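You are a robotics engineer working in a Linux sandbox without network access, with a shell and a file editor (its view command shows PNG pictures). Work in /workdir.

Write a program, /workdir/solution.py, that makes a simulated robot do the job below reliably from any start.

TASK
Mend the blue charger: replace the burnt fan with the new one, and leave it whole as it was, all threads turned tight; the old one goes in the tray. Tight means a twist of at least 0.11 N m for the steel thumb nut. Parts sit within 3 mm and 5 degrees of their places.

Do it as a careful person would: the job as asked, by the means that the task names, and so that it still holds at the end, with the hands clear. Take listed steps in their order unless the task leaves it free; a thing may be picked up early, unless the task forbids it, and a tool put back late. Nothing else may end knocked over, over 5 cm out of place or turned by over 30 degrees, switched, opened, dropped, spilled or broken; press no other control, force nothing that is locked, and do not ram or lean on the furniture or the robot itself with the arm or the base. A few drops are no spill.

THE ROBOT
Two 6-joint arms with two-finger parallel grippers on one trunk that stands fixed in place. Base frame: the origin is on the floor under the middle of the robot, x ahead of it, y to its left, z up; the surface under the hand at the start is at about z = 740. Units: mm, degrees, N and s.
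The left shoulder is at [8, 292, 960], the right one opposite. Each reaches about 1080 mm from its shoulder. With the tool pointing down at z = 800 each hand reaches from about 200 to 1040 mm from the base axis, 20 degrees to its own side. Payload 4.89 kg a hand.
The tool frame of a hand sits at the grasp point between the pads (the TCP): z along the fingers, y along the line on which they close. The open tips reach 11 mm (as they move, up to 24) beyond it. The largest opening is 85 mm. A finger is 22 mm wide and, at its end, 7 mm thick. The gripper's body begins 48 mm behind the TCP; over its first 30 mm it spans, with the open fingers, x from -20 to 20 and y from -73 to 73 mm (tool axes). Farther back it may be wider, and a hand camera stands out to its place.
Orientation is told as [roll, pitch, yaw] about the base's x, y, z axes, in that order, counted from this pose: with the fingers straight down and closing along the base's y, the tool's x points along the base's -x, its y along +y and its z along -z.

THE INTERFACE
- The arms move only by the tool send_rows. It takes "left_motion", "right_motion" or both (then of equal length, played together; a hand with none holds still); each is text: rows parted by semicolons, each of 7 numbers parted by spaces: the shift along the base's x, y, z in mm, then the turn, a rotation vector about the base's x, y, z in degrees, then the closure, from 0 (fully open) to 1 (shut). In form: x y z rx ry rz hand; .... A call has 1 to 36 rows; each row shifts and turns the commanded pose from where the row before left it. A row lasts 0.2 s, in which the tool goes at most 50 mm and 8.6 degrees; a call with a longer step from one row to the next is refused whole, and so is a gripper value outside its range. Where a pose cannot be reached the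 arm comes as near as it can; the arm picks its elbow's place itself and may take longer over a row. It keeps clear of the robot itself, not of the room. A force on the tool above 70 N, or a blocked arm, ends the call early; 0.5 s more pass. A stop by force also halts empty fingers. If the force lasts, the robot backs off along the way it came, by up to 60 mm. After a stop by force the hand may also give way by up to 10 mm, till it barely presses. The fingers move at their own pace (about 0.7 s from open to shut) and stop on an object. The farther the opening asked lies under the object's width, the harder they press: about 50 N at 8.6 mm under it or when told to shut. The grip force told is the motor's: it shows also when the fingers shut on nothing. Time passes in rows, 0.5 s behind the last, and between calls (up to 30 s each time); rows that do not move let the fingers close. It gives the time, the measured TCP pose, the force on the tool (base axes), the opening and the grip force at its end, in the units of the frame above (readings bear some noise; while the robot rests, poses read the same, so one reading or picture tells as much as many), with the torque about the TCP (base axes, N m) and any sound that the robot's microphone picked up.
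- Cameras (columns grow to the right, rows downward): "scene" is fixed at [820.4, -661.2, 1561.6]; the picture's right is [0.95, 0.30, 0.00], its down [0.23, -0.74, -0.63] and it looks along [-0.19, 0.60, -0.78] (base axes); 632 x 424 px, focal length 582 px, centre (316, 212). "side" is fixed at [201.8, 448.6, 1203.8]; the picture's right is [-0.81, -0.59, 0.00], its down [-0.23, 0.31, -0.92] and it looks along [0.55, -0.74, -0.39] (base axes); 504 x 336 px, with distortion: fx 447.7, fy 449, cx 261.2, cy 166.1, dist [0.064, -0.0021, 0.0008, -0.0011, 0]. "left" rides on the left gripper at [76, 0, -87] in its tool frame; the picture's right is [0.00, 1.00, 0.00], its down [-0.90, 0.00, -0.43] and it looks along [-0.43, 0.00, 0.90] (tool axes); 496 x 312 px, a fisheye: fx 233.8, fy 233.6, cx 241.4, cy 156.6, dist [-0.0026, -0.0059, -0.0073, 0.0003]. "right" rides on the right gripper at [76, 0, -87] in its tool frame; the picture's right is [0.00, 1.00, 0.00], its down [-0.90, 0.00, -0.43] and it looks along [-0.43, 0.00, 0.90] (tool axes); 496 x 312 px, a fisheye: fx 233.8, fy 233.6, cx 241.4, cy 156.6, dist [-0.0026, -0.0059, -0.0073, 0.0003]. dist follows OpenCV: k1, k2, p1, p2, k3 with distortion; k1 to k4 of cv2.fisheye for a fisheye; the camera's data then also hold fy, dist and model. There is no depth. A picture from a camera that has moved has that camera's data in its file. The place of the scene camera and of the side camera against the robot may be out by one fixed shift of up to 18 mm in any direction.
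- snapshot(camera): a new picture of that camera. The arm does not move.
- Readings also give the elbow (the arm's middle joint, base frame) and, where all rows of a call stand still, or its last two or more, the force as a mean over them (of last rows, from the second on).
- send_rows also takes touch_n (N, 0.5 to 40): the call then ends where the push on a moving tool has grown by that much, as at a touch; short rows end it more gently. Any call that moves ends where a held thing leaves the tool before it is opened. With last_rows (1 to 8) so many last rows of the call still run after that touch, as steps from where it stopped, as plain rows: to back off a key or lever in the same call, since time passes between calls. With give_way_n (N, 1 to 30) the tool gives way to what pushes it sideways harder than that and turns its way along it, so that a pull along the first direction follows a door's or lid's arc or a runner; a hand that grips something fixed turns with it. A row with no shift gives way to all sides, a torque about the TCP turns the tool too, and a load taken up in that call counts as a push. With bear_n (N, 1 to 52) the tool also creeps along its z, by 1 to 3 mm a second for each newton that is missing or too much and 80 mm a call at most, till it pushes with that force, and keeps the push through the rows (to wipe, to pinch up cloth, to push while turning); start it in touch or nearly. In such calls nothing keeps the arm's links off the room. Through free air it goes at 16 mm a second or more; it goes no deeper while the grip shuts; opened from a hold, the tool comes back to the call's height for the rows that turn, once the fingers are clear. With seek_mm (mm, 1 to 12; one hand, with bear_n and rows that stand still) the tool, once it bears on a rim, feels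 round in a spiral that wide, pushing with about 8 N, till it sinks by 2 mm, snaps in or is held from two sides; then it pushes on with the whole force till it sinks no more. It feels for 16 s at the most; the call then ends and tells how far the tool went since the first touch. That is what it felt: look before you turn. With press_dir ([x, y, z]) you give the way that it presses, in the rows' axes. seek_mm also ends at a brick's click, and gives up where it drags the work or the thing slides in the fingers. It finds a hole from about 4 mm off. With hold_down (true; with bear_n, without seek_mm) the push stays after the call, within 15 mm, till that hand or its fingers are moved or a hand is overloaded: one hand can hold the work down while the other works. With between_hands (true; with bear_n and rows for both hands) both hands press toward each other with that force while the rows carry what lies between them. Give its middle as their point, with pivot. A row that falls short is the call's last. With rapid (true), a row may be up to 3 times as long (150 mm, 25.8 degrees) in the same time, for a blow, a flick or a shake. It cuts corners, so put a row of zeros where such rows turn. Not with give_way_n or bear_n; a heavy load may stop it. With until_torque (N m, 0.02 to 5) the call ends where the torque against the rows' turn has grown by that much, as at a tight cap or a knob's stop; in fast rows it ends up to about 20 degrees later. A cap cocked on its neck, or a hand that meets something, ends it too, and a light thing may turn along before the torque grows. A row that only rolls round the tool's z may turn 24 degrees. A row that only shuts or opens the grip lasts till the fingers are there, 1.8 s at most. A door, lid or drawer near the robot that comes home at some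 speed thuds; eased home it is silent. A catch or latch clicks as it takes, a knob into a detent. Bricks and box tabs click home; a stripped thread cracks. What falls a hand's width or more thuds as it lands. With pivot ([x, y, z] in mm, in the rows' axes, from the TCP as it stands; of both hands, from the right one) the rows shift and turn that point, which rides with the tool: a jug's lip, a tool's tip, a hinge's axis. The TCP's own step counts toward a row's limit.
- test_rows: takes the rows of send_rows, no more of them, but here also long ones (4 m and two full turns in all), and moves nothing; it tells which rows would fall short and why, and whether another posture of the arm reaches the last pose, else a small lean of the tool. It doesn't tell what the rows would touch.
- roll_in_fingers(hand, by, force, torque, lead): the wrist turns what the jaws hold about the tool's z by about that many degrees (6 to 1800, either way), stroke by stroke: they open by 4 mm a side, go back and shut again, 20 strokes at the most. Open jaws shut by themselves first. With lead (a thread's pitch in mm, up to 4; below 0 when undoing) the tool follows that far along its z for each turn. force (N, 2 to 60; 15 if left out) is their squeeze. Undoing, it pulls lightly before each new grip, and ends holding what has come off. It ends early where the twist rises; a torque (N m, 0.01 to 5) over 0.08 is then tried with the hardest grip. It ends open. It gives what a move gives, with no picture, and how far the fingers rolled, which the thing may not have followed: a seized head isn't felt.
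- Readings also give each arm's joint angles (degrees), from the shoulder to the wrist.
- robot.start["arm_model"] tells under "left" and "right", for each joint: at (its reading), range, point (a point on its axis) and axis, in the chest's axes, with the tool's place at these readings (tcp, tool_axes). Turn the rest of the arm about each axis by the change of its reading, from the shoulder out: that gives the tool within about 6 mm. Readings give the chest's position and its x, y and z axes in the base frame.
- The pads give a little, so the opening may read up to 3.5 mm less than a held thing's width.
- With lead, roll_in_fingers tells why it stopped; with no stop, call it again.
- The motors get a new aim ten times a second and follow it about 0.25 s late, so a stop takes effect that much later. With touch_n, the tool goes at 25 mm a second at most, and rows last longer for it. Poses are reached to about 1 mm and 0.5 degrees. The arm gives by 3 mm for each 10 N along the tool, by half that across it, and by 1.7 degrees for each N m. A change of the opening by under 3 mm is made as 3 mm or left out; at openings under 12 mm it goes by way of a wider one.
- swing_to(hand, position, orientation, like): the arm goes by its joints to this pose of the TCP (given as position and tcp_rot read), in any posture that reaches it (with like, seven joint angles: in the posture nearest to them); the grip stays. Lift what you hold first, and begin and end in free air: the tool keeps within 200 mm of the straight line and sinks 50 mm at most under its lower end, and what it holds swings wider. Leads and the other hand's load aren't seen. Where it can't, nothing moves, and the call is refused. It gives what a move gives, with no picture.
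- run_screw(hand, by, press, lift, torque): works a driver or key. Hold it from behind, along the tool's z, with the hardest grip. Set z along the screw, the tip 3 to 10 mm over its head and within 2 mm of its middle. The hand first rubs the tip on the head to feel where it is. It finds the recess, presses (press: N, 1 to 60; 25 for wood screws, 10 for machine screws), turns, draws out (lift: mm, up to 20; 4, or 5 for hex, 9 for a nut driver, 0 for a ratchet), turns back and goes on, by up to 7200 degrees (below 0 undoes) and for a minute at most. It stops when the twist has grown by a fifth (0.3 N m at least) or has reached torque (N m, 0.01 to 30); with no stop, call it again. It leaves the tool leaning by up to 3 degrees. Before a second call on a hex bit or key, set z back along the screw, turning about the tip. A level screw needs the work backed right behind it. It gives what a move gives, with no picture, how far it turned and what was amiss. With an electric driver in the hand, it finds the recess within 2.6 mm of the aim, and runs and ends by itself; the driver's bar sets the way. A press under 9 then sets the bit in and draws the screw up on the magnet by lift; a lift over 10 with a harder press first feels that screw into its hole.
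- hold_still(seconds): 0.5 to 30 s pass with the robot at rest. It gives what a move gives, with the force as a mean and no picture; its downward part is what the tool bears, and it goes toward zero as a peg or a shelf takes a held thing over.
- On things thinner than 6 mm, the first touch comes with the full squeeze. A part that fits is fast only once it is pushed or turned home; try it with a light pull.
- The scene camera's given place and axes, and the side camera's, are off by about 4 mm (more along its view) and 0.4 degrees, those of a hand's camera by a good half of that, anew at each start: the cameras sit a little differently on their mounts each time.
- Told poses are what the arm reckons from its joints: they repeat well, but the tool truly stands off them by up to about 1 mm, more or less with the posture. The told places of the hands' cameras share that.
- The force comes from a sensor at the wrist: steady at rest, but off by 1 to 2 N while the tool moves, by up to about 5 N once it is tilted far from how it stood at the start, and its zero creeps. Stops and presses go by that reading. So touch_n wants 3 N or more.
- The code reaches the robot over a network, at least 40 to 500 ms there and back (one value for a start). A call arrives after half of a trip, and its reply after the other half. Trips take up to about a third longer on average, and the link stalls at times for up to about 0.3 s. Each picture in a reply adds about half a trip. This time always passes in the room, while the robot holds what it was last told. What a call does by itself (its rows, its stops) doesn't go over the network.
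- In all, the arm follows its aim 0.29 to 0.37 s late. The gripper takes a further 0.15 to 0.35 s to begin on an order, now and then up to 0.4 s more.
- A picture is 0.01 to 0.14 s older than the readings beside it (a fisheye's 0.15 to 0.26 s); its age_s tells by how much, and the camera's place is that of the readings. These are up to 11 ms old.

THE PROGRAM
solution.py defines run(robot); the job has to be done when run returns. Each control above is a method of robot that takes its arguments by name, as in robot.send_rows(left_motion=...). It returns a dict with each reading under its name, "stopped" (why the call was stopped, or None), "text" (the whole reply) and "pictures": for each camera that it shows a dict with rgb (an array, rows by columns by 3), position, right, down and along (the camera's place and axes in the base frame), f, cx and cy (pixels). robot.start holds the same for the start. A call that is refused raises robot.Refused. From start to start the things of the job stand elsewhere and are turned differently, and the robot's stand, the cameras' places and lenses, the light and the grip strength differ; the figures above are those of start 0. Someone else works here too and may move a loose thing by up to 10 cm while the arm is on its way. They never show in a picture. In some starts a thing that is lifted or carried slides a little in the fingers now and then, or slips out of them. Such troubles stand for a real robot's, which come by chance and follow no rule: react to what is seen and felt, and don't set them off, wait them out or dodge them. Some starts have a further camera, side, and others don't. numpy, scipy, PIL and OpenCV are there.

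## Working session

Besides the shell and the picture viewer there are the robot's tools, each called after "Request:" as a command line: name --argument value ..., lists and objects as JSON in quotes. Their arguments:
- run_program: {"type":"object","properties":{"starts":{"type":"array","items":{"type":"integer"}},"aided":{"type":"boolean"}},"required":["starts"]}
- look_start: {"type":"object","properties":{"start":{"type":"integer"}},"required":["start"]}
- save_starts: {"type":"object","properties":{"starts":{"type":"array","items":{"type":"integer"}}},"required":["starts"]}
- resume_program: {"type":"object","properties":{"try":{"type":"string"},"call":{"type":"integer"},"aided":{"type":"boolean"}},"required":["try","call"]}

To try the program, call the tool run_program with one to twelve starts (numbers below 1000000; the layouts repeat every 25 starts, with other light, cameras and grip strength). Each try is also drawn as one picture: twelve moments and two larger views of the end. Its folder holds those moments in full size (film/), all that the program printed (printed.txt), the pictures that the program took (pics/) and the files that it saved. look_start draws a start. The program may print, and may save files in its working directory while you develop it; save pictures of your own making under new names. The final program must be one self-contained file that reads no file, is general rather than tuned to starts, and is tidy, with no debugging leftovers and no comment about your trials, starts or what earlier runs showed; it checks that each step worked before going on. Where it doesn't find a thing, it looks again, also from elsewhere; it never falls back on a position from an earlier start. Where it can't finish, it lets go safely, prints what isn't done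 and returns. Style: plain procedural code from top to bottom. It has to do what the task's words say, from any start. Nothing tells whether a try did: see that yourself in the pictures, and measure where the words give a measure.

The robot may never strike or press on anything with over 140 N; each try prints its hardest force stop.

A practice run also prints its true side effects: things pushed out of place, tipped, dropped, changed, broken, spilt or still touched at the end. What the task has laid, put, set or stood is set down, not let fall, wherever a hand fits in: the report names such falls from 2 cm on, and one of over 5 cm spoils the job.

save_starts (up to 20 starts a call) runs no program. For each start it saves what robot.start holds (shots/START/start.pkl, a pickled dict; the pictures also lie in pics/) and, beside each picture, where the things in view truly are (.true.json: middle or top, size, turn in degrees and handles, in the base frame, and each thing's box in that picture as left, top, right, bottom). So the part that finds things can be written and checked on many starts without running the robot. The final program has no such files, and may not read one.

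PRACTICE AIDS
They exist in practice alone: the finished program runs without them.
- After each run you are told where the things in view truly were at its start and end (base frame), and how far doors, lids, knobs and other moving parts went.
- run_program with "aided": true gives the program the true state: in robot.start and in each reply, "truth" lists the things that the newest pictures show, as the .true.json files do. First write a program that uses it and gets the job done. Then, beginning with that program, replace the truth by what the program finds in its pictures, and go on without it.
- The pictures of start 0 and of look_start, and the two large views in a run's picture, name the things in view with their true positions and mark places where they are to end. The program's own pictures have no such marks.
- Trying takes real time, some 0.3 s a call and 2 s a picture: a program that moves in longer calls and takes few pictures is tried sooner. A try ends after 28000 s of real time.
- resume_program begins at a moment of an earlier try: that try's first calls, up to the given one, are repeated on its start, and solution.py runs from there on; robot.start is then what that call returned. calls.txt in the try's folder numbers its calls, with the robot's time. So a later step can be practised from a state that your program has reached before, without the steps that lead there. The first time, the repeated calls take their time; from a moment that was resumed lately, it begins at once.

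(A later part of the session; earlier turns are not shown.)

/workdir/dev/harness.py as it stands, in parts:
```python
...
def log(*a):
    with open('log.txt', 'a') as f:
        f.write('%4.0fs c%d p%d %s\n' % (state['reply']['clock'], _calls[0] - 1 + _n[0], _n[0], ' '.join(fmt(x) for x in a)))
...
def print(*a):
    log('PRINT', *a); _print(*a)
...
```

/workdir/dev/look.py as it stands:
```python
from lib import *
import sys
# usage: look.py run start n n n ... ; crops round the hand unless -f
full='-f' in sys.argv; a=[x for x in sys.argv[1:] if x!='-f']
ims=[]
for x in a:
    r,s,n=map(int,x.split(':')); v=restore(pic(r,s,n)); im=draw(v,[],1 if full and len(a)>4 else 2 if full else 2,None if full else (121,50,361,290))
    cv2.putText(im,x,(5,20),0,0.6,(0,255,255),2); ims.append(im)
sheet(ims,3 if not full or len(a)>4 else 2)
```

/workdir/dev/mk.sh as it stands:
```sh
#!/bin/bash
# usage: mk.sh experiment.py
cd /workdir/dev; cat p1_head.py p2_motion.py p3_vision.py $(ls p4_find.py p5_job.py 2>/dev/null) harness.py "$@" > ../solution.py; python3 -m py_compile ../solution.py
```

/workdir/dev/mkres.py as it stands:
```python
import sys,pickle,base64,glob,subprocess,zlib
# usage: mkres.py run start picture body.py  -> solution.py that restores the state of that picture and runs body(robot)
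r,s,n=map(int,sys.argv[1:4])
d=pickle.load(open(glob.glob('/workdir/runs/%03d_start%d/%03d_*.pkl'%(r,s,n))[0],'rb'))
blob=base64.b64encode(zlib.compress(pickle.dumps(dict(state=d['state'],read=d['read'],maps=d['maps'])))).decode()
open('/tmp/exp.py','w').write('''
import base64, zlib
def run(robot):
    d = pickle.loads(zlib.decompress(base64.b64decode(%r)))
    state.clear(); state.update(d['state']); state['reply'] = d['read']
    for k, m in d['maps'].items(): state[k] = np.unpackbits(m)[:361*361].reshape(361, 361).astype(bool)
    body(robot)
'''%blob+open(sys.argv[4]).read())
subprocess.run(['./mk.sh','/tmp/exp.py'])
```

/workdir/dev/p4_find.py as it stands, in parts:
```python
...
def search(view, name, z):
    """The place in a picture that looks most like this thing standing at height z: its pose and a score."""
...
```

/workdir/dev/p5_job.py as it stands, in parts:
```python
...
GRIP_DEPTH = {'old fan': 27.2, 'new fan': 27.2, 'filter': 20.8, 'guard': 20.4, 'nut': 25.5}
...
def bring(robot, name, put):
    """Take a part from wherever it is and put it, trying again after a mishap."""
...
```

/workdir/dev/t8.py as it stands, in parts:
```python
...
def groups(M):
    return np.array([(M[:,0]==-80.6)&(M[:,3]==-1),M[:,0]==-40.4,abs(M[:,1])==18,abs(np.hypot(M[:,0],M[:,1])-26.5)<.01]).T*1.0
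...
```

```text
truly, at the start (base frame, mm): blue charger middle [814.0, -48.0, 795.0], turned -103.0 degrees; new fan middle [637.0, 1.0, 754.0], turned -144.0 degrees; white dust filter middle [814.0, -48.0, 828.0], turned -103.0 degrees; grey finger guard middle [814.0, -48.0, 837.0], turned -103.0 degrees; steel thumb nut middle [795.0, -18.0, 848.0], turned -103.0 degrees; steel thumb nut middle [833.0, -78.0, 848.0], turned -103.0 degrees; burnt fan middle [813.0, -53.0, 810.0], turned -103.0 degrees; tray top [710.0, 140.0, 746.0], turned -90.0 degrees; silver finned converter middle [694.0, 260.0, 752.0], turned 3.0 degrees; brown return box right front ear middle [607.0, 350.0, 741.0], turned to -0.0 degrees (shut 90.0, open 0.0); brown return box right side middle [676.0, 349.0, 741.0], turned to 0.0 degrees (shut 90.0, open 0.0); tray middle [710.0, 140.0, 754.0], turned -90.0 degrees; brown return box inner wall middle [563.0, 450.0, 741.0], turned to 0.0 degrees (shut 90.0, open 0.0); brown return box wall top middle [585.0, 450.0, 741.0], turned to -0.0 degrees (shut 90.0, open 0.0); brown return box front wall middle [608.0, 450.0, 741.0], turned to -0.0 degrees (shut 90.0, open 0.0); brown return box right back ear middle [743.0, 350.0, 741.0], turned to 0.0 degrees (shut 90.0, open 0.0)
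truly, at the end (base frame, mm): blue charger middle [813.0, -48.0, 795.0], turned -103.0 degrees; new fan middle [813.0, -53.0, 810.0], turned -103.0 degrees; white dust filter middle [814.0, -48.0, 828.0], turned -103.0 degrees; grey finger guard middle [813.0, -48.0, 837.0], turned -103.0 degrees; steel thumb nut middle [794.0, -18.0, 848.0], turned -82.0 degrees; steel thumb nut middle [832.0, -78.0, 848.0], turned -52.0 degrees; burnt fan middle [710.0, 140.0, 758.0], turned -90.0 degrees; tray top [709.0, 140.0, 746.0], turned -90.0 degrees; fan leaflet middle [1033.0, -20.0, 874.0], turned -89.0 degrees; tray middle [709.0, 140.0, 754.0], turned -90.0 degrees; brown return box inner wall middle [563.0, 450.0, 741.0], turned to 0.0 degrees (shut 90.0, open 0.0); silver finned converter middle [694.0, 260.0, 752.0], turned 3.0 degrees; brown return box wall top middle [585.0, 450.0, 741.0], turned to -0.0 degrees (shut 90.0, open 0.0); brown return box front wall middle [608.0, 450.0, 741.0], turned to -0.0 degrees (shut 90.0, open 0.0); brown return box left front ear middle [607.0, 550.0, 741.0], turned to -0.0 degrees (shut 90.0, open 0.0); brown return box right front ear middle [607.0, 350.0, 741.0], turned to -0.0 degrees (shut 90.0, open 0.0)
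truly, parts that move: brown return box right front ear turns from 90 (shut) to 0 (open) degrees: -0 at the start, -0 to -0 on the way, -0 at the end; brown return box right side turns from 90 (shut) to 0 (open) degrees: 0 at the start, 0 to 0 on the way, 0 at the end; brown return box inner wall turns from 90 (shut) to 0 (open) degrees: 0 at the start, 0 to 0 on the way, 0 at the end; brown return box wall top turns from 90 (shut) to 0 (open) degrees: -0 at the start, -0 to -0 on the way, -0 at the end; brown return box front wall turns from 90 (shut) to 0 (open) degrees: -0 at the start, -0 to -0 on the way, -0 at the end; brown return box right back ear turns from 90 (shut) to 0 (open) degrees: 0 at the start, 0 to 0 on the way, 0 at the end; brown return box left front ear turns from 90 (shut) to 0 (open) degrees: -0 at the start, -0 to -0 on the way, -0 at the end; brown return box left side turns from 90 (shut) to 0 (open) degrees: 0 at the start, 0 to 0 on the way, 0 at the end
Stopped: the charger does not look whole. Not done: the last check.

start 210: the program ran to its end; ended at 941 s after 425 calls; force stops 0; side effects: none; picture: runs/019_start210/film.png
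truly, at the start (base frame, mm): blue charger middle [781.0, -80.0, 795.0], turned -137.0 degrees; new fan middle [594.0, -83.0, 754.0], turned -164.0 degrees; white dust filter middle [781.0, -80.0, 828.0], turned -137.0 degrees; grey finger guard middle [781.0, -80.0, 837.0], turned -137.0 degrees; steel thumb nut middle [782.0, -45.0, 848.0], turned -137.0 degrees; steel thumb nut middle [780.0, -116.0, 848.0], turned -137.0 degrees; burnt fan middle [778.0, -83.0, 810.0], turned -137.0 degrees; tray top [710.0, 140.0, 746.0], turned -90.0 degrees; silver finned converter middle [694.0, 260.0, 752.0], turned 3.0 degrees; brown return box right front ear middle [607.0, 350.0, 741.0], turned to -0.0 degrees (shut 90.0, open 0.0); tray middle [710.0, 140.0, 754.0], turned -90.0 degrees; brown return box right side middle [676.0, 349.0, 741.0], turned to 0.0 degrees (shut 90.0, open 0.0); brown return box right back ear middle [743.0, 350.0, 741.0], turned to 0.0 degrees (shut 90.0, open 0.0); brown return box wall top middle [585.0, 450.0, 741.0], turned to -0.0 degrees (shut 90.0, open 0.0); brown return box front wall middle [608.0, 450.0, 741.0], turned to -0.0 degrees (shut 90.0, open 0.0); brown return box inner wall middle [563.0, 450.0, 741.0], turned to 0.0 degrees (shut 90.0, open 0.0)
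truly, at the end (base frame, mm): blue charger middle [780.0, -79.0, 795.0], turned -138.0 degrees; new fan middle [777.0, -82.0, 810.0], turned -138.0 degrees; white dust filter middle [780.0, -79.0, 828.0], turned -138.0 degrees; grey finger guard middle [780.0, -79.0, 837.0], turned -138.0 degrees; steel thumb nut middle [781.0, -44.0, 848.0], turned -47.0 degrees; steel thumb nut middle [778.0, -114.0, 848.0], turned -10.0 degrees; burnt fan middle [709.0, 141.0, 758.0], turned -91.0 degrees; tray top [709.0, 140.0, 746.0], turned -90.0 degrees; fan leaflet middle [1078.0, -37.0, 874.0], turned -90.0 degrees; tray middle [709.0, 140.0, 754.0], turned -90.0 degrees; brown return box inner wall middle [563.0, 450.0, 741.0], turned to 0.0 degrees (shut 90.0, open 0.0); brown return box wall top middle [585.0, 450.0, 741.0], turned to -0.0 degrees (shut 90.0, open 0.0); brown return box front wall middle [608.0, 450.0, 741.0], turned to -0.0 degrees (shut 90.0, open 0.0); brown return box left front ear middle [607.0, 550.0, 741.0], turned to -0.0 degrees (shut 90.0, open 0.0); brown return box right front ear middle [607.0, 350.0, 741.0], turned to -0.0 degrees (shut 90.0, open 0.0); silver finned converter middle [694.0, 260.0, 752.0], turned 3.0 degrees
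truly, parts that move: brown return box right front ear turns from 90 (shut) to 0 (open) degrees: -0 at the start, -0 to -0 on the way, -0 at the end; brown return box right side turns from 90 (shut) to 0 (open) degrees: 0 at the start, 0 to 0 on the way, 0 at the end; brown return box right back ear turns from 90 (shut) to 0 (open) degrees: 0 at the start, 0 to 0 on the way, 0 at the end; brown return box wall top turns from 90 (shut) to 0 (open) degrees: -0 at the start, -0 to -0 on the way, -0 at the end; brown return box front wall turns from 90 (shut) to 0 (open) degrees: -0 at the start, -0 to -0 on the way, -0 at the end; brown return box inner wall turns from 90 (shut) to 0 (open) degrees: 0 at the start, 0 to 0 on the way, 0 at the end; brown return box left front ear turns from 90 (shut) to 0 (open) degrees: -0 at the start, -0 to -0 on the way, -0 at the end; brown return box left side turns from 90 (shut) to 0 (open) degrees: 0 at the start, 0 to 0 on the way, 0 at the end
Stopped: the charger does not look whole. Not done: the last check.

start 211: the program ran to its end; ended at 428 s after 218 calls; force stops 0; side effects: none; picture: runs/019_start211/film.png
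truly, at the start (base frame, mm): blue charger middle [849.0, -61.0, 795.0], turned -118.0 degrees; new fan middle [909.0, -224.0, 754.0], turned 82.0 degrees; white dust filter middle [849.0, -61.0, 828.0], turned -118.0 degrees; grey finger guard middle [849.0, -61.0, 837.0], turned -118.0 degrees; steel thumb nut middle [838.0, -27.0, 848.0], turned -118.0 degrees; steel thumb nut middle [859.0, -95.0, 848.0], turned -118.0 degrees; burnt fan middle [846.0, -65.0, 810.0], turned -118.0 degrees; tray top [859.0, 140.0, 746.0], turned -90.0 degrees; brown return box right front ear middle [756.0, 350.0, 741.0], turned to -0.0 degrees (shut 90.0, open 0.0); silver finned converter middle [844.0, 261.0, 752.0], turned 3.0 degrees; tray middle [859.0, 140.0, 754.0], turned -90.0 degrees; brown return box inner wall middle [713.0, 450.0, 741.0], turned to 0.0 degrees (shut 90.0, open 0.0)
truly, at the end (base frame, mm): blue charger middle [849.0, -61.0, 795.0], turned -118.0 degrees; new fan middle [909.0, -224.0, 754.0], turned 82.0 degrees; white dust filter middle [729.0, -107.0, 755.0], turned -116.0 degrees; grey finger guard middle [763.0, -208.0, 746.0], turned -120.0 degrees; steel thumb nut middle [748.0, -13.0, 749.0], turned -167.0 degrees; steel thumb nut middle [711.0, -75.0, 749.0], turned -3.0 degrees; burnt fan middle [846.0, -65.0, 810.0], turned -118.0 degrees; tray top [859.0, 140.0, 746.0], turned -90.0 degrees; tray middle [859.0, 140.0, 754.0], turned -90.0 degrees; brown return box inner wall middle [713.0, 450.0, 741.0], turned to 0.0 degrees (shut 90.0, open 0.0); brown return box wall top middle [735.0, 450.0, 741.0], turned to -0.0 degrees (shut 90.0, open 0.0)
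truly, parts that move: brown return box right front ear turns from 90 (shut) to 0 (open) degrees: -0 at the start, -0 to -0 on the way, -0 at the end; brown return box inner wall turns from 90 (shut) to 0 (open) degrees: 0 at the start, 0 to 0 on the way, 0 at the end; brown return box wall top turns from 90 (shut) to 0 (open) degrees: -0 at the start, -0 to -0 on the way, -0 at the end; brown return box right side turns from 90 (shut) to 0 (open) degrees: 0 at the start, 0 to 0 on the way, 0 at the end; brown return box right back ear turns from 90 (shut) to 0 (open) degrees: 0 at the start, 0 to 0 on the way, 0 at the end; brown return box right lid wing turns from 90 (shut) to 0 (open) degrees: 0 at the start, 0 to 0 on the way, 0 at the end; brown return box front wall turns from 90 (shut) to 0 (open) degrees: -0 at the start, -0 to -0 on the way, -0 at the end
Mishap: the filter slipped out of the fingers.
Mishap: the filter slipped out of the fingers.
Mishap: the filter has moved.
Mishap: the filter has moved.
Mishap: the filter has moved.
Mishap: the filter has moved.
Stopped: the filter could not be brought to its place. Not done: take off the filter, put the burnt fan in the tray, fit the new fan, put the filter back, put the guard back, screw the first nut tight, screw the second nut tight.

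start 212: the program ran to its end; ended at 1110 s after 746 calls; force stops 0; side effects: none; picture: runs/019_start212/film.png
truly, at the start (base frame, mm): blue charger middle [823.0, -130.0, 795.0], turned -93.0 degrees; new fan middle [636.0, 13.0, 754.0], turned 82.0 degrees; white dust filter middle [823.0, -130.0, 828.0], turned -93.0 degrees; grey finger guard middle [823.0, -130.0, 837.0], turned -93.0 degrees; steel thumb nut middle [799.0, -103.0, 848.0], turned -93.0 degrees; steel thumb nut middle [846.0, -156.0, 848.0], turned -93.0 degrees; burnt fan middle [822.0, -134.0, 810.0], turned -93.0 degrees; tray top [760.0, 140.0, 746.0], turned -90.0 degrees; silver finned converter middle [744.0, 260.0, 752.0], turned 3.0 degrees; brown return box right front ear middle [657.0, 350.0, 741.0], turned to -0.0 degrees (shut 90.0, open 0.0); tray middle [760.0, 140.0, 754.0], turned -90.0 degrees; brown return box right side middle [726.0, 349.0, 741.0], turned to 0.0 degrees (shut 90.0, open 0.0); brown return box right back ear middle [793.0, 350.0, 741.0], turned to 0.0 degrees (shut 90.0, open 0.0); brown return box inner wall middle [613.0, 450.0, 741.0], turned to 0.0 degrees (shut 90.0, open 0.0); brown return box wall top middle [635.0, 450.0, 741.0], turned to -0.0 degrees (shut 90.0, open 0.0); brown return box front wall middle [658.0, 450.0, 741.0], turned to -0.0 degrees (shut 90.0, open 0.0)
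truly, at the end (base frame, mm): blue charger middle [823.0, -130.0, 795.0], turned -93.0 degrees; new fan middle [823.0, -134.0, 810.0], turned -93.0 degrees; white dust filter middle [823.0, -130.0, 828.0], turned -93.0 degrees; grey finger guard middle [823.0, -130.0, 837.0], turned -93.0 degrees; steel thumb nut middle [697.0, -30.0, 750.0], turned -178.0 degrees; steel thumb nut middle [707.0, -200.0, 749.0], turned 47.0 degrees; burnt fan middle [760.0, 140.0, 758.0], turned -90.0 degrees; tray top [759.0, 140.0, 746.0], turned -90.0 degrees; tray middle [759.0, 140.0, 754.0], turned -90.0 degrees; fan leaflet middle [1048.0, -3.0, 874.0], turned -89.0 degrees; brown return box inner wall middle [613.0, 450.0, 741.0], turned to 0.0 degrees (shut 90.0, open 0.0); silver finned converter middle [744.0, 260.0, 752.0], turned 3.0 degrees; brown return box wall top middle [635.0, 450.0, 741.0], turned to -0.0 degrees (shut 90.0, open 0.0); brown return box front wall middle [658.0, 450.0, 741.0], turned to -0.0 degrees (shut 90.0, open 0.0); brown return box left front ear middle [657.0, 550.0, 741.0], turned to -0.0 degrees (shut 90.0, open 0.0); brown return box right front ear middle [657.0, 350.0, 741.0], turned to -0.0 degrees (shut 90.0, open 0.0)
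truly, parts that move: brown return box right front ear turns from 90 (shut) to 0 (open) degrees: -0 at the start, -0 to -0 on the way, -0 at the end; brown return box right side turns from 90 (shut) to 0 (open) degrees: 0 at the start, 0 to 0 on the way, 0 at the end; brown return box right back ear turns from 90 (shut) to 0 (open) degrees: 0 at the start, 0 to 0 on the way, 0 at the end; brown return box inner wall turns from 90 (shut) to 0 (open) degrees: 0 at the start, 0 to 0 on the way, 0 at the end; brown return box wall top turns from 90 (shut) to 0 (open) degrees: -0 at the start, -0 to -0 on the way, -0 at the end; brown return box front wall turns from 90 (shut) to 0 (open) degrees: -0 at the start, -0 to -0 on the way, -0 at the end; brown return box left front ear turns from 90 (shut) to 0 (open) degrees: -0 at the start, -0 to -0 on the way, -0 at the end; brown return box left side turns from 90 (shut) to 0 (open) degrees: 0 at the start, 0 to 0 on the way, 0 at the end
Mishap: the nut 1 has moved.
Mishap: the nut 1 is not to be found.
Mishap: the nut 1 is not to be found.
Mishap: the nut 1 is not to be found.
Mishap: the nut 1 is not to be found.
Mishap: the nut 1 is not to be found.
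Stopped: the nut 1 could not be brought to its place. Not done: screw the first nut tight, screw the second nut tight.

start 214: the program ran to its end; ended at 1069 s after 563 calls; force stops 0; side effects: none; picture: runs/019_start214/film.png
truly, at the start (base frame, mm): blue charger middle [680.0, -178.0, 795.0], turned -108.0 degrees; new fan middle [664.0, -337.0, 754.0], turned -68.0 degrees; white dust filter middle [680.0, -178.0, 828.0], turned -108.0 degrees; grey finger guard middle [680.0, -178.0, 837.0], turned -108.0 degrees; steel thumb nut middle [663.0, -147.0, 848.0], turned -108.0 degrees; steel thumb nut middle [696.0, -209.0, 848.0], turned -108.0 degrees; burnt fan middle [678.0, -182.0, 810.0], turned -108.0 degrees; tray top [709.0, 40.0, 746.0], turned -90.0 degrees; tray middle [709.0, 40.0, 754.0], turned -90.0 degrees; silver finned converter middle [694.0, 161.0, 752.0], turned 3.0 degrees; brown return box right front ear middle [607.0, 250.0, 741.0], turned to -0.0 degrees (shut 90.0, open 0.0); brown return box right side middle [676.0, 250.0, 741.0], turned to 0.0 degrees (shut 90.0, open 0.0); brown return box right back ear middle [743.0, 250.0, 741.0], turned to 0.0 degrees (shut 90.0, open 0.0); brown return box inner wall middle [563.0, 350.0, 741.0], turned to 0.0 degrees (shut 90.0, open 0.0); brown return box wall top middle [585.0, 350.0, 741.0], turned to -0.0 degrees (shut 90.0, open 0.0); brown return box front wall middle [607.0, 350.0, 741.0], turned to -0.0 degrees (shut 90.0, open 0.0)
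truly, at the end (base frame, mm): blue charger middle [680.0, -178.0, 795.0], turned -107.0 degrees; new fan middle [678.0, -182.0, 810.0], turned -107.0 degrees; white dust filter middle [679.0, -178.0, 828.0], turned -107.0 degrees; grey finger guard middle [679.0, -177.0, 837.0], turned 73.0 degrees; steel thumb nut middle [663.0, -146.0, 848.0], turned -40.0 degrees; steel thumb nut middle [696.0, -209.0, 848.0], turned 48.0 degrees; burnt fan middle [711.0, 40.0, 758.0], turned -90.0 degrees; tray top [709.0, 40.0, 746.0], turned -90.0 degrees; fan leaflet middle [949.0, -121.0, 874.0], turned -98.0 degrees; tray middle [709.0, 40.0, 754.0], turned -90.0 degrees; brown return box left front ear middle [606.0, 451.0, 741.0], turned to -0.0 degrees (shut 90.0, open 0.0); brown return box inner wall middle [563.0, 350.0, 741.0], turned to 0.0 degrees (shut 90.0, open 0.0); brown return box wall top middle [585.0, 350.0, 741.0], turned to -0.0 degrees (shut 90.0, open 0.0); brown return box front wall middle [607.0, 350.0, 741.0], turned to -0.0 degrees (shut 90.0, open 0.0); brown return box left side middle [676.0, 451.0, 741.0], turned to 0.0 degrees (shut 90.0, open 0.0); silver finned converter middle [694.0, 161.0, 752.0], turned 3.0 degrees
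truly, parts that move: brown return box right front ear turns from 90 (shut) to 0 (open) degrees: -0 at the start, -0 to -0 on the way, -0 at the end; brown return box right side turns from 90 (shut) to 0 (open) degrees: 0 at the start, 0 to 0 on the way, 0 at the end; brown return box right back ear turns from 90 (shut) to 0 (open) degrees: 0 at the start, 0 to 0 on the way, 0 at the end; brown return box inner wall turns from 90 (shut) to 0 (open) degrees: 0 at the start, 0 to 0 on the way, 0 at the end; brown return box wall top turns from 90 (shut) to 0 (open) degrees: -0 at the start, -0 to -0 on the way, -0 at the end; brown return box front wall turns from 90 (shut) to 0 (open) degrees: -0 at the start, -0 to -0 on the way, -0 at the end; brown return box left front ear turns from 90 (shut) to 0 (open) degrees: -0 at the start, -0 to -0 on the way, -0 at the end; brown return box left side turns from 90 (shut) to 0 (open) degrees: 0 at the start, 0 to 0 on the way, 0 at the end
Mishap: the guard slipped out of the fingers.
Mishap: the nut 2 did not run down its thread.
Stopped: the charger does not look whole. Not done: the last check.

start 216: the program ran to its end; ended at 927 s after 461 calls; force stops 0; side effects: none; picture: runs/019_start216/film.png
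truly, at the start (base frame, mm): blue charger middle [625.0, -71.0, 795.0], turned -89.0 degrees; new fan middle [868.0, -68.0, 754.0], turned -153.0 degrees; white dust filter middle [625.0, -71.0, 828.0], turned -89.0 degrees; grey finger guard middle [625.0, -71.0, 837.0], turned -89.0 degrees; steel thumb nut middle [600.0, -46.0, 848.0], turned -89.0 degrees; steel thumb nut middle [651.0, -95.0, 848.0], turned -89.0 degrees; burnt fan middle [625.0, -75.0, 810.0], turned -89.0 degrees; tray top [709.0, 140.0, 746.0], turned -90.0 degrees; silver finned converter middle [694.0, 261.0, 752.0], turned 3.0 degrees; brown return box right front ear middle [606.0, 350.0, 741.0], turned to -0.0 degrees (shut 90.0, open 0.0); brown return box right side middle [676.0, 350.0, 741.0], turned to 0.0 degrees (shut 90.0, open 0.0); brown return box right back ear middle [743.0, 350.0, 741.0], turned to 0.0 degrees (shut 90.0, open 0.0); tray middle [709.0, 140.0, 754.0], turned -90.0 degrees; brown return box front wall middle [607.0, 450.0, 741.0], turned to -0.0 degrees (shut 90.0, open 0.0); brown return box wall top middle [585.0, 450.0, 741.0], turned to -0.0 degrees (shut 90.0, open 0.0); brown return box middle [676.0, 450.0, 741.0], turned -90.0 degrees
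truly, at the end (base frame, mm): blue charger middle [622.0, -71.0, 795.0], turned -88.0 degrees; new fan middle [622.0, -76.0, 810.0], turned -89.0 degrees; white dust filter middle [621.0, -71.0, 828.0], turned -88.0 degrees; grey finger guard middle [621.0, -71.0, 837.0], turned -88.0 degrees; steel thumb nut middle [596.0, -47.0, 848.0], turned 21.0 degrees; steel thumb nut middle [648.0, -96.0, 848.0], turned 27.0 degrees; burnt fan middle [710.0, 140.0, 758.0], turned -90.0 degrees; tray top [709.0, 140.0, 746.0], turned -90.0 degrees; tray middle [709.0, 140.0, 754.0], turned -90.0 degrees; silver finned converter middle [694.0, 261.0, 752.0], turned 3.0 degrees; brown return box right back ear middle [743.0, 350.0, 741.0], turned to 0.0 degrees (shut 90.0, open 0.0); brown return box right lid wing middle [809.0, 360.0, 741.0], turned to 0.0 degrees (shut 90.0, open 0.0); brown return box right side middle [676.0, 350.0, 741.0], turned to 0.0 degrees (shut 90.0, open 0.0); brown return box inner wall middle [563.0, 450.0, 741.0], turned to 0.0 degrees (shut 90.0, open 0.0); brown return box right front ear middle [606.0, 350.0, 741.0], turned to -0.0 degrees (shut 90.0, open 0.0); brown return box wall top middle [585.0, 450.0, 741.0], turned to -0.0 degrees (shut 90.0, open 0.0)
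truly, parts that move: brown return box right front ear turns from 90 (shut) to 0 (open) degrees: -0 at the start, -0 to -0 on the way, -0 at the end; brown return box right side turns from 90 (shut) to 0 (open) degrees: 0 at the start, 0 to 0 on the way, 0 at the end; brown return box right back ear turns from 90 (shut) to 0 (open) degrees: 0 at the start, 0 to 0 on the way, 0 at the end; brown return box front wall turns from 90 (shut) to 0 (open) degrees: -0 at the start, -0 to -0 on the way, -0 at the end; brown return box wall top turns from 90 (shut) to 0 (open) degrees: -0 at the start, -0 to -0 on the way, -0 at the end; brown return box inner wall turns from 90 (shut) to 0 (open) degrees: 0 at the start, 0 to 0 on the way, 0 at the end; brown return box left front ear turns from 90 (shut) to 0 (open) degrees: -0 at the start, -0 to -0 on the way, -0 at the end; brown return box left side turns from 90 (shut) to 0 (open) degrees: 0 at the start, 0 to 0 on the way, 0 at the end
Done: the new fan is in, both nuts are tight and the burnt fan is in the tray.
```

```bash
cd /workdir/runs; for s in 201 206 211 214; do echo == $s; grep -B4 -A7 'slipped' 019_start$s/log.txt | cut -c1-230 | head -32; done
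```

```text
== 201
 259s c116 p19 measure charger (657.1 -103.8 798.0 | -97.4) 0.98 0.98
 259s c116 p19 stack guard (657.2 -104.4 798.0 | -97.3) 0.97
 263s c120 p20 measure charger (657.0 -104.8 798.0 | -97.3) 0.94 0.82
 275s c128 p20 !! None stopped in row 1 (right hand): the held thing left the tool; the commanded pose is now the measured one [657.9, -104.3, 904.7] [1.4, 1.1, 0.4] 49.00
 275s c128 p20 PRINT Mishap: the guard slipped out of the fingers.
 278s c131 p21 measure charger (657.0 -104.2 798.0 | -97.6) 0.89 0.91
 278s c131 p21 stack guard (656.0 -104.4 798.0 | -98.7) 0.04
 279s c133 p22 measure guard (648.0 -106.0 742.0 | 6.5) 0.24 0.38
 279s c133 p22 search guard (457.5 -125.0 742.0 | 36.0) 0.31
 282s c135 p23 measure guard (445.5 -124.7 742.0 | 40.7) 0.26 0.35
 282s c135 p23 search guard (712.5 -17.5 742.0 | 84.0) 0.32
 285s c137 p24 measure guard (711.5 -22.0 742.0 | 80.5) 0.17 0.33
== 206
 475s c233 p42 measure filter (671.9 -235.1 742.0 | -135.0) 0.98 1.00
 491s c244 p43 measure charger (722.8 -79.4 798.0 | -124.4) 0.98 1.00
 491s c244 p43 stack new fan (723.0 -79.4 798.0 | -124.4) 1.00
 493s c245 p43 !! None stopped in row 2 (right hand): the held thing left the tool; the commanded pose is now the measured one [723.3, -79.1, 905.0] [0.1, 0.1, -0.2] 40.50
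 493s c245 p43 PRINT Mishap: the filter slipped out of the fingers.
 496s c248 p44 measure charger (723.0 -78.9 798.0 | -124.4) 0.98 0.99
 496s c248 p44 stack filter (722.2 -78.7 798.0 | -125.2) 0.64
 498s c250 p45 measure charger (722.8 -79.1 798.0 | -124.4) 0.98 0.98
 498s c250 p45 stack filter (722.1 -78.9 798.0 | -125.3) 0.62
 502s c254 p46 measure charger (722.8 -79.4 798.0 | -124.4) 0.95 0.85
 508s c257 p46 PRINT Mishap: the fingers missed the filter.
 513s c261 p47 measure charger (722.8 -79.2 798.0 | -124.3) 0.98 0.99
== 211
 331s c150 p23 stack filter (847.4 -61.7 798.0 | -118.3) 1.00
 335s c154 p24 measure charger (848.3 -61.9 798.0 | -118.1) 0.97 0.83
 352s c164 p24 park filter (722.5 70.0 742.0 | -120.0) 66.48
 354s c165 p24 !! None stopped in row 6 (right hand): the held thing left the tool; the commanded pose is now the measured one [722.2, 70.8, 905.2] [0.1, 0.8, 0.9] 48.80
 354s c165 p24 PRINT Mishap: the filter slipped out of the fingers.
 359s c168 p25 measure charger (848.2 -61.4 798.0 | -118.2) 0.98 0.85
 359s c168 p25 stack filter (847.5 -61.0 798.0 | -119.1) 0.52
 361s c170 p26 measure filter (727.2 79.0 742.0 | -2.0) 0.19 0.39
 361s c170 p26 search filter (722.5 92.5 742.0 | 36.0) 0.79
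 364s c172 p27 measure filter (721.7 94.0 742.0 | 34.2) 0.96 1.00
 369s c176 p28 measure filter (721.2 94.1 742.0 | 34.1) 0.91 0.99
 376s c180 p28 park filter (705.0 -140.0 742.0 | 60.0) 45.98
 379s c181 p28 !! None stopped in row 7 (right hand): the held thing left the tool; the commanded pose is now the measured one [704.8, -140.7, 904.9] [-0.2, 0.4, -0.2] 48.80
 379s c181 p28 PRINT Mishap: the filter slipped out of the fingers.
 382s c184 p29 measure charger (848.5 -61.2 798.0 | -118.2) 0.98 0.92
 382s c184 p29 stack filter (847.9 -60.8 798.0 | -119.0) 0.52
 385s c186 p30 measure filter (713.8 -138.5 742.0 | -0.8) 0.12 0.16
 385s c186 p30 search filter (730.0 -107.5 742.0 | 66.0) 0.56
 388s c188 p31 measure filter (728.5 -107.9 742.0 | 65.3) 0.77 0.48
 392s c192 p32 measure filter (728.5 -107.8 742.0 | 63.4) 0.50 0.35
 392s c192 p32 PRINT Mishap: the filter has moved.
== 214
 288s c127 p19 stack guard (679.6 -177.8 798.0 | -107.8) 0.95
 293s c131 p20 measure charger (679.6 -177.6 798.0 | -107.5) 0.96 0.83
 302s c136 p20 park guard (580.0 -55.0 742.0 | -165.0) 70.91
 304s c137 p20 !! None stopped in row 6 (right hand): the held thing left the tool; the commanded pose is now the measured one [598.0, -77.0, 905.2] [-0.6, 0.4, 0.3] 7.70
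 304s c137 p20 PRINT Mishap: the guard slipped out of the fingers.
 308s c140 p21 measure charger (680.0 -177.6 798.0 | -107.3) 0.98 0.91
 308s c140 p21 stack guard (679.5 -177.3 798.0 | -107.7) 0.04
 311s c142 p22 measure guard (599.1 -68.4 742.0 | 5.0) 0.43 0.51
 311s c142 p22 search guard (595.0 -65.0 742.0 | 84.0) 0.80
 313s c144 p23 measure guard (596.2 -65.0 742.0 | 86.8) 0.80 0.97
 317s c148 p24 measure guard (596.2 -65.0 742.0 | 86.8) 0.89 0.96
 330s c157 p24 park guard (770.0 -295.0 742.0 | 90.0) 59.43
```

```bash
cd /workdir/runs; python3 - <<'EOF'
import glob,re
G={'old fan': 27.2, 'new fan': 27.2, 'filter': 20.8, 'guard': 20.4, 'nut': 25.5}
for d in sorted(glob.glob('01[5679]_start*')):
    out=[]
    for l in open(d+'/log.txt'):
        m=re.search(r'(\d+)s c(\d+) p(\d+) grip (.*?) \((\S+) (\S+) (\S+) \| (\S+)\) (\S+) (\S+)',l)
        if m:
            n=m[4]; x,y,z,yaw,t,sc=map(float,m.groups()[4:])
            dz=z+G[n.rstrip(' 12')]
            if abs(dz)>1.5 or abs(x)>1.5 or t>0 or abs(yaw)>1 or sc<0.8: out.append('%ss %s x%.1f dz%.1f yaw%.1f tilt%.1f sc%.2f'%(m[1],n,x,dz,yaw,t,sc))
        if 'left the tool' in l: out.append('LEFT@'+l[:5]+l.strip()[-6:])
        if 'has moved' in l: out.append('MOVED@'+l[:5]+l.split('Mishap: the')[1][:10])
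    print(d,' | '.join(out[:9]))
EOF
```

```text
015_start100 
015_start105 171s nut 1 x-0.0 dz1.7 yaw-0.0 tilt0.0 sc1.00 | 181s nut 1 x-0.0 dz2.3 yaw-0.0 tilt0.0 sc1.00 | MOVED@ 193s charger h | MOVED@ 206s charger h | MOVED@ 219s charger h | MOVED@ 231s charger h | MOVED@ 244s charger h | MOVED@ 256s charger h
015_start124 
016_start101 MOVED@ 494s charger h | MOVED@ 553s charger h | MOVED@ 596s charger h | MOVED@ 622s charger h | MOVED@ 633s charger h | 664s guard x-2.1 dz-6.2 yaw-0.0 tilt12.3 sc0.67 | MOVED@ 671s charger h
016_start113 MOVED@  50s charger h | MOVED@ 432s charger h | MOVED@ 439s charger h | MOVED@ 445s charger h | MOVED@ 451s charger h | MOVED@ 457s charger h | MOVED@ 464s charger h
016_start115 MOVED@  52s charger h | MOVED@ 484s charger h | MOVED@ 490s charger h | MOVED@ 497s charger h | MOVED@ 503s charger h | MOVED@ 509s charger h | MOVED@ 515s charger h
016_start130 476s new fan x1.5 dz-4.2 yaw-0.1 tilt0.0 sc0.92 | MOVED@ 539s guard has | 585s guard x-6.1 dz-12.6 yaw-0.6 tilt13.2 sc0.68 | 592s guard x-1.8 dz-15.2 yaw-0.9 tilt12.5 sc0.57 | 599s guard x-1.4 dz-15.8 yaw-0.2 tilt13.2 sc0.58 | 605s guard x-2.5 dz-14.7 yaw-0.7 tilt11.7 sc0.60 | MOVED@ 605s charger h | 612s guard x-0.7 dz-16.9 yaw-0.7 tilt14.8 sc0.61 | 622s guard x2.8 dz-21.1 yaw-0.8 tilt34.9 sc0.82
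016_start149 MOVED@ 502s charger h | MOVED@ 525s charger h | MOVED@ 530s charger h | MOVED@ 561s charger h | 596s guard x1.8 dz-9.6 yaw-0.2 tilt10.4 sc0.70 | 601s guard x-2.8 dz-4.9 yaw0.3 tilt13.0 sc0.74 | MOVED@ 601s charger h
017_start109 MOVED@ 428s new fan h | LEFT@ 594s 47.70
017_start126 556s nut 1 x-0.5 dz1.9 yaw0.0 tilt0.0 sc1.00 | 566s nut 1 x-0.5 dz3.5 yaw-0.0 tilt0.0 sc1.00
017_start138 
017_start140 165s nut 1 x-0.0 dz-1.7 yaw0.0 tilt0.0 sc1.00 | 638s nut 1 x-0.7 dz2.2 yaw-0.0 tilt0.0 sc1.00 | 642s nut 1 x-0.7 dz1.8 yaw-0.0 tilt0.0 sc1.00 | 650s nut 1 x-0.7 dz2.0 yaw0.0 tilt0.0 sc1.00 | 783s nut 2 x-0.1 dz1.6 yaw-0.0 tilt0.0 sc1.00 | 793s nut 2 x-0.1 dz1.8 yaw-0.0 tilt0.0 sc1.00 | 800s nut 2 x-0.1 dz2.2 yaw-0.0 tilt0.0 sc1.00
017_start155 150s nut 1 x-0.0 dz-1.6 yaw-0.0 tilt0.0 sc1.00
017_start174 
019_start201 LEFT@ 275s 49.00
019_start202 634s nut 1 x0.1 dz1.9 yaw0.0 tilt0.0 sc1.00 | 639s nut 1 x0.1 dz1.6 yaw0.0 tilt0.0 sc1.00
019_start203 MOVED@ 604s nut 1 has | 643s nut 1 x0.1 dz2.1 yaw0.0 tilt0.0 sc1.00 | 662s nut 1 x0.1 dz1.8 yaw0.0 tilt0.0 sc1.00 | 705s nut 1 x0.0 dz1.7 yaw0.0 tilt0.0 sc1.00 | 717s nut 1 x0.0 dz1.8 yaw0.0 tilt0.0 sc1.00 | 725s nut 1 x0.0 dz1.9 yaw0.0 tilt0.0 sc1.00 | 732s nut 1 x0.0 dz2.1 yaw0.0 tilt0.0 sc1.00 | 738s nut 1 x0.0 dz1.6 yaw0.0 tilt0.0 sc1.00 | 747s nut 1 x0.0 dz2.3 yaw0.0 tilt0.0 sc1.00
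019_start204 
019_start206 395s old fan x-0.5 dz-3.6 yaw-0.1 tilt0.0 sc1.00 | 405s old fan x-0.7 dz-3.4 yaw-0.1 tilt0.0 sc1.00 | 449s new fan x-0.5 dz-6.6 yaw0.1 tilt0.0 sc1.00 | LEFT@ 493s 40.50
019_start207 MOVED@ 662s nut 2 has | 701s nut 2 x-0.1 dz1.8 yaw-0.0 tilt0.0 sc1.00 | 701s nut 2 x-0.1 dz1.8 yaw0.0 tilt0.0 sc1.00
019_start208 618s nut 1 x-0.1 dz1.7 yaw-0.0 tilt0.0 sc1.00 | 630s nut 1 x-0.1 dz1.7 yaw0.0 tilt0.0 sc1.00 | 630s nut 1 x-0.1 dz1.8 yaw0.0 tilt0.0 sc1.00 | 818s nut 2 x-0.5 dz1.8 yaw0.0 tilt0.0 sc1.00 | 829s nut 2 x-0.5 dz1.9 yaw-0.0 tilt0.0 sc1.00 | 836s nut 2 x-0.5 dz1.8 yaw-0.0 tilt0.0 sc1.00
019_start210 619s nut 1 x0.1 dz2.1 yaw-0.0 tilt0.0 sc1.00 | 630s nut 1 x0.1 dz2.6 yaw-0.0 tilt0.0 sc1.00 | 637s nut 1 x0.1 dz1.6 yaw0.0 tilt0.0 sc1.00 | 802s nut 2 x-0.0 dz1.8 yaw0.0 tilt0.0 sc1.00
019_start211 LEFT@ 354s 48.80 | LEFT@ 379s 48.80 | MOVED@ 392s filter ha | MOVED@ 405s filter ha | MOVED@ 415s filter ha | MOVED@ 424s filter ha
019_start212 391s old fan x-0.6 dz-6.9 yaw-0.2 tilt0.0 sc1.00 | 402s old fan x-1.1 dz-6.9 yaw-0.3 tilt0.0 sc1.00 | 445s new fan x0.2 dz-6.7 yaw-0.2 tilt1.8 sc1.00 | 497s filter x-0.4 dz-4.7 yaw-0.3 tilt0.0 sc1.00 | MOVED@ 576s nut 1 has
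019_start214 272s nut 2 x0.0 dz1.6 yaw-0.0 tilt0.0 sc1.00 | 282s nut 2 x0.0 dz1.7 yaw0.0 tilt0.0 sc1.00 | LEFT@ 304s] 7.70 | 459s new fan x-0.0 dz-5.8 yaw0.1 tilt0.0 sc1.00 | 555s guard x-1.2 dz-3.8 yaw-0.1 tilt0.0 sc1.00 | 801s nut 2 x0.1 dz3.3 yaw-0.0 tilt0.0 sc1.00 | 805s nut 2 x0.1 dz3.3 yaw-0.0 tilt0.0 sc1.00 | 805s nut 2 x0.1 dz3.3 yaw-0.0 tilt0.0 sc1.00
019_start216 
```

```bash
cd /workdir/dev; python3 look.py 19:201:21 19:206:44 19:206:47 19:211:31 19:211:32 19:214:23; cp ../v/a.png ../v/b.png; grep -A12 'has moved' ../runs/019_start203/log.txt | cut -c1-150 | head -20;  grep -B3 -A6 'has moved' ../runs/019_start212/log.txt | cut -c1-150 | head -20; grep -B3 -A5 'has moved' ../runs/019_start207/log.txt | cut -c1-150 | head -20
```

```text
 604s c283 p53 PRINT Mishap: the nut 1 has moved.
 610s c287 p54 measure nut 1 (653.7 -124.6 742.0 | 45.2) 0.12 0.25
 610s c287 p54 search nut 1 (647.5 -222.5 742.0 | 0.0) 0.57
 614s c289 p55 measure nut 1 (647.8 -225.7 742.0 | 0.0) 0.80 0.76
 619s c293 p56 measure nut 1 (648.2 -225.6 742.0 | 0.0) 0.69 0.62
 639s c304 p57 measure charger (736.6 -36.4 798.0 | -62.9) 0.98 1.00
 639s c304 p57 stack guard (736.6 -37.1 798.0 | -63.1) 0.98
 643s c307 p58 grip nut 1 (0.1 -0.3 -23.4 | 0.0) 0.00 1.00 1.00
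 643s c307 p58 measure charger (737.3 -36.2 798.0 | -62.7) 0.96 0.86
 653s c313 p58 tips True -1.10
 653s c314 p59 grip nut 1 (0.1 0.3 -24.0 | 0.0) 0.00 1.00 1.00
 662s c315 p59 !! None stopped in row 2 (right hand): it sank and bears again, or is held from two sides; the commanded pose is now the measured one [
 662s c315 p59 seek (703.5 -25.2 866.7 | -173.5)
 567s c284 p51 DONE 8
 569s c286 p52 measure nut 1 (712.8 -129.2 742.0 | 0.3) 0.86 0.83
 576s c290 p53 measure nut 1 (718.0 -137.6 742.0 | 0.3) 0.18 0.52
 576s c290 p53 PRINT Mishap: the nut 1 has moved.
 581s c294 p54 measure nut 1 (715.8 -135.8 742.0 | 0.3) 0.08 0.42
 581s c294 p54 search nut 1 (697.5 -30.0 742.0 | 0.0) 0.60
 584s c296 p55 measure nut 1 (693.4 -32.2 742.0 | -0.0) 0.50 0.62
 584s c296 p55 search nut 1 (697.5 -30.0 742.0 | 0.0) 0.62
 585s c298 p56 measure nut 1 (699.9 -34.7 742.0 | 0.0) 0.55 0.69
 585s c298 p56 search nut 1 (697.5 -30.0 742.0 | 0.0) 0.62
 655s c360 p57 DONE 9
 657s c362 p58 measure nut 2 (567.1 -257.7 742.0 | 105.1) 0.83 0.86
 662s c366 p59 measure nut 2 (559.3 -251.3 742.0 | 105.1) 0.15 0.10
 662s c366 p59 PRINT Mishap: the nut 2 has moved.
 666s c370 p60 measure nut 2 (566.6 -254.5 742.0 | 105.1) 0.07 0.17
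 666s c370 p60 search nut 2 (522.5 -222.5 742.0 | 0.0) 0.76
 668s c372 p61 measure nut 2 (523.4 -223.4 742.0 | 0.0) 0.84 0.86
 673s c376 p62 measure nut 2 (523.2 -224.2 742.0 | 0.0) 0.88 1.00
 689s c387 p63 measure charger (590.9 -107.4 798.0 | -96.9) 0.98 1.00
```

View /workdir/v/b.png

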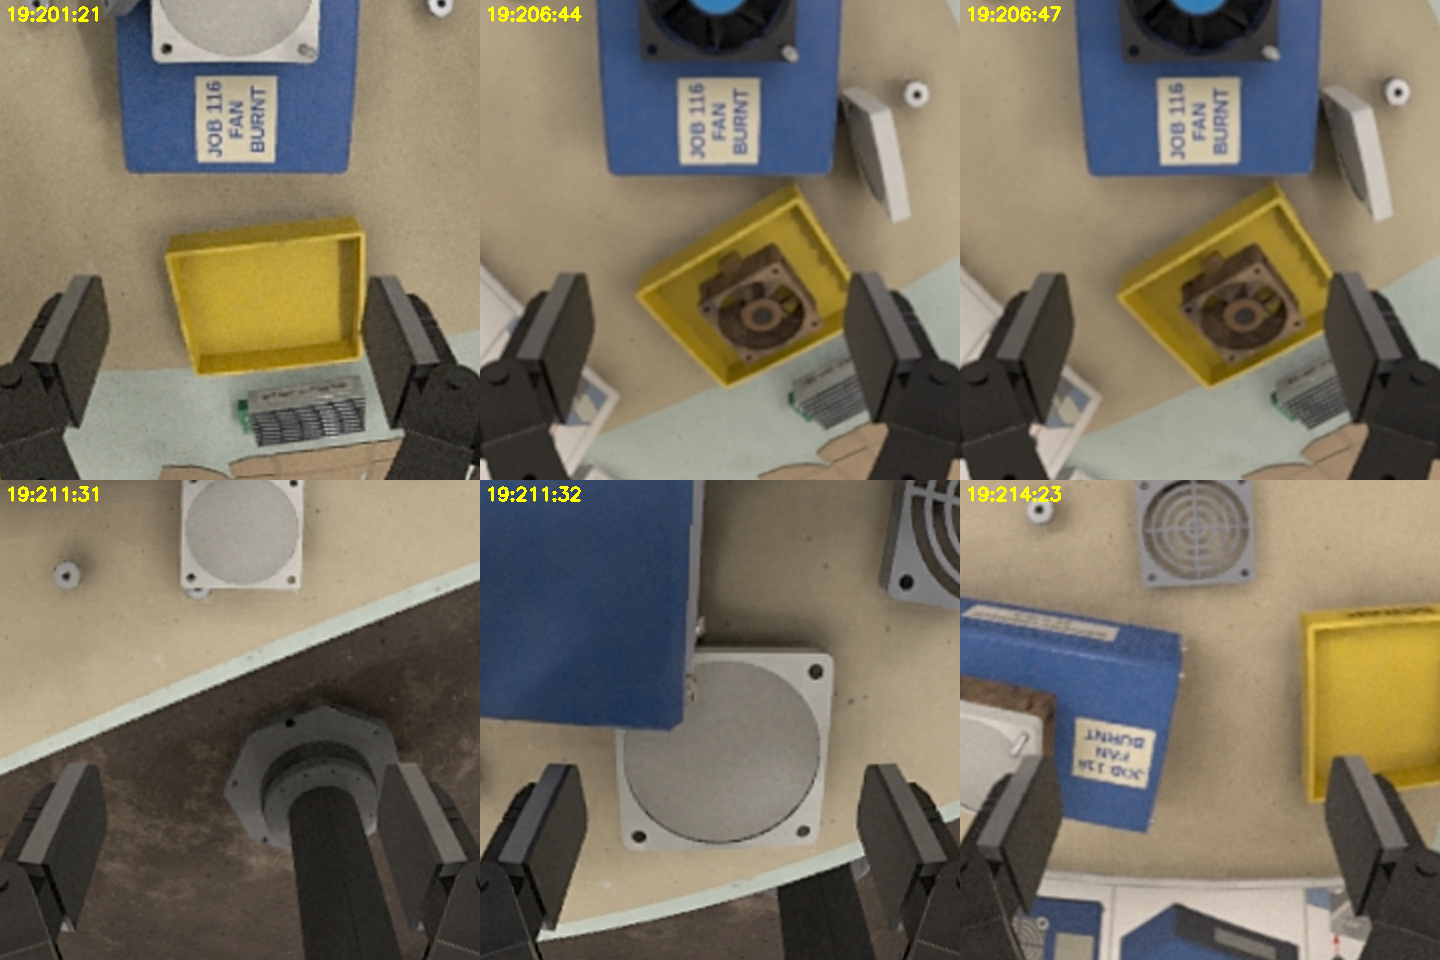

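```bash
cd /workdir/dev; cat > e2.py <<'EOF'
def body(robot):
    GRIP_DEPTH['filter']=18.8; GRIP_DEPTH['guard']=18.8
    global ATTEMPTS
    ATTEMPTS=2
    for name in ('filter','guard','filter','guard','filter','guard','filter','guard'):
        try:
            bring(robot,name,park)
        except Failed as e:
            print(e); break
EOF
python3 mkres.py 19 211 23 e2.py
```

```text
(no output)
```

Request:
resume_program --try "019_start211" --call 150

```text
start 211: the program ran to its end; ended at 634 s after 177 calls; force stops 0; side effects: none; picture: runs/020_start211/film.png
truly, at the start (base frame, mm): blue charger middle [849.0, -61.0, 795.0], turned -118.0 degrees; new fan middle [909.0, -224.0, 754.0], turned 82.0 degrees; white dust filter middle [849.0, -61.0, 828.0], turned -118.0 degrees; grey finger guard middle [849.0, -61.0, 837.0], turned -118.0 degrees; steel thumb nut middle [838.0, -27.0, 848.0], turned -118.0 degrees; steel thumb nut middle [859.0, -95.0, 848.0], turned -118.0 degrees; burnt fan middle [846.0, -65.0, 810.0], turned -118.0 degrees; tray top [859.0, 140.0, 746.0], turned -90.0 degrees; brown return box right front ear middle [756.0, 350.0, 741.0], turned to -0.0 degrees (shut 90.0, open 0.0); silver finned converter middle [844.0, 261.0, 752.0], turned 3.0 degrees; tray middle [859.0, 140.0, 754.0], turned -90.0 degrees; brown return box inner wall middle [713.0, 450.0, 741.0], turned to 0.0 degrees (shut 90.0, open 0.0)
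truly, at the end (base frame, mm): blue charger middle [849.0, -61.0, 795.0], turned -118.0 degrees; new fan middle [909.0, -224.0, 754.0], turned 82.0 degrees; white dust filter middle [783.0, 37.0, 747.0], turned 120.0 degrees; grey finger guard middle [763.0, -157.0, 746.0], turned -30.0 degrees; steel thumb nut middle [748.0, -13.0, 749.0], turned -167.0 degrees; steel thumb nut middle [712.0, -75.0, 749.0], turned -2.0 degrees; burnt fan middle [846.0, -65.0, 810.0], turned -118.0 degrees; tray top [859.0, 140.0, 746.0], turned -90.0 degrees; tray middle [859.0, 140.0, 754.0], turned -90.0 degrees; brown return box inner wall middle [713.0, 450.0, 741.0], turned to 0.0 degrees (shut 90.0, open 0.0); brown return box wall top middle [735.0, 450.0, 741.0], turned to -0.0 degrees (shut 90.0, open 0.0)
truly, parts that move: brown return box right front ear turns from 90 (shut) to 0 (open) degrees: -0 at the start, -0 to -0 on the way, -0 at the end; brown return box inner wall turns from 90 (shut) to 0 (open) degrees: 0 at the start, 0 to 0 on the way, 0 at the end; brown return box wall top turns from 90 (shut) to 0 (open) degrees: -0 at the start, -0 to -0 on the way, -0 at the end; brown return box right side turns from 90 (shut) to 0 (open) degrees: 0 at the start, 0 to 0 on the way, 0 at the end; brown return box right back ear turns from 90 (shut) to 0 (open) degrees: 0 at the start, 0 to 0 on the way, 0 at the end; brown return box right lid wing turns from 90 (shut) to 0 (open) degrees: 0 at the start, 0 to 0 on the way, 0 at the end; brown return box front wall turns from 90 (shut) to 0 (open) degrees: -0 at the start, -0 to -0 on the way, -0 at the end
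Mishap: the guard did not come to stand.
```

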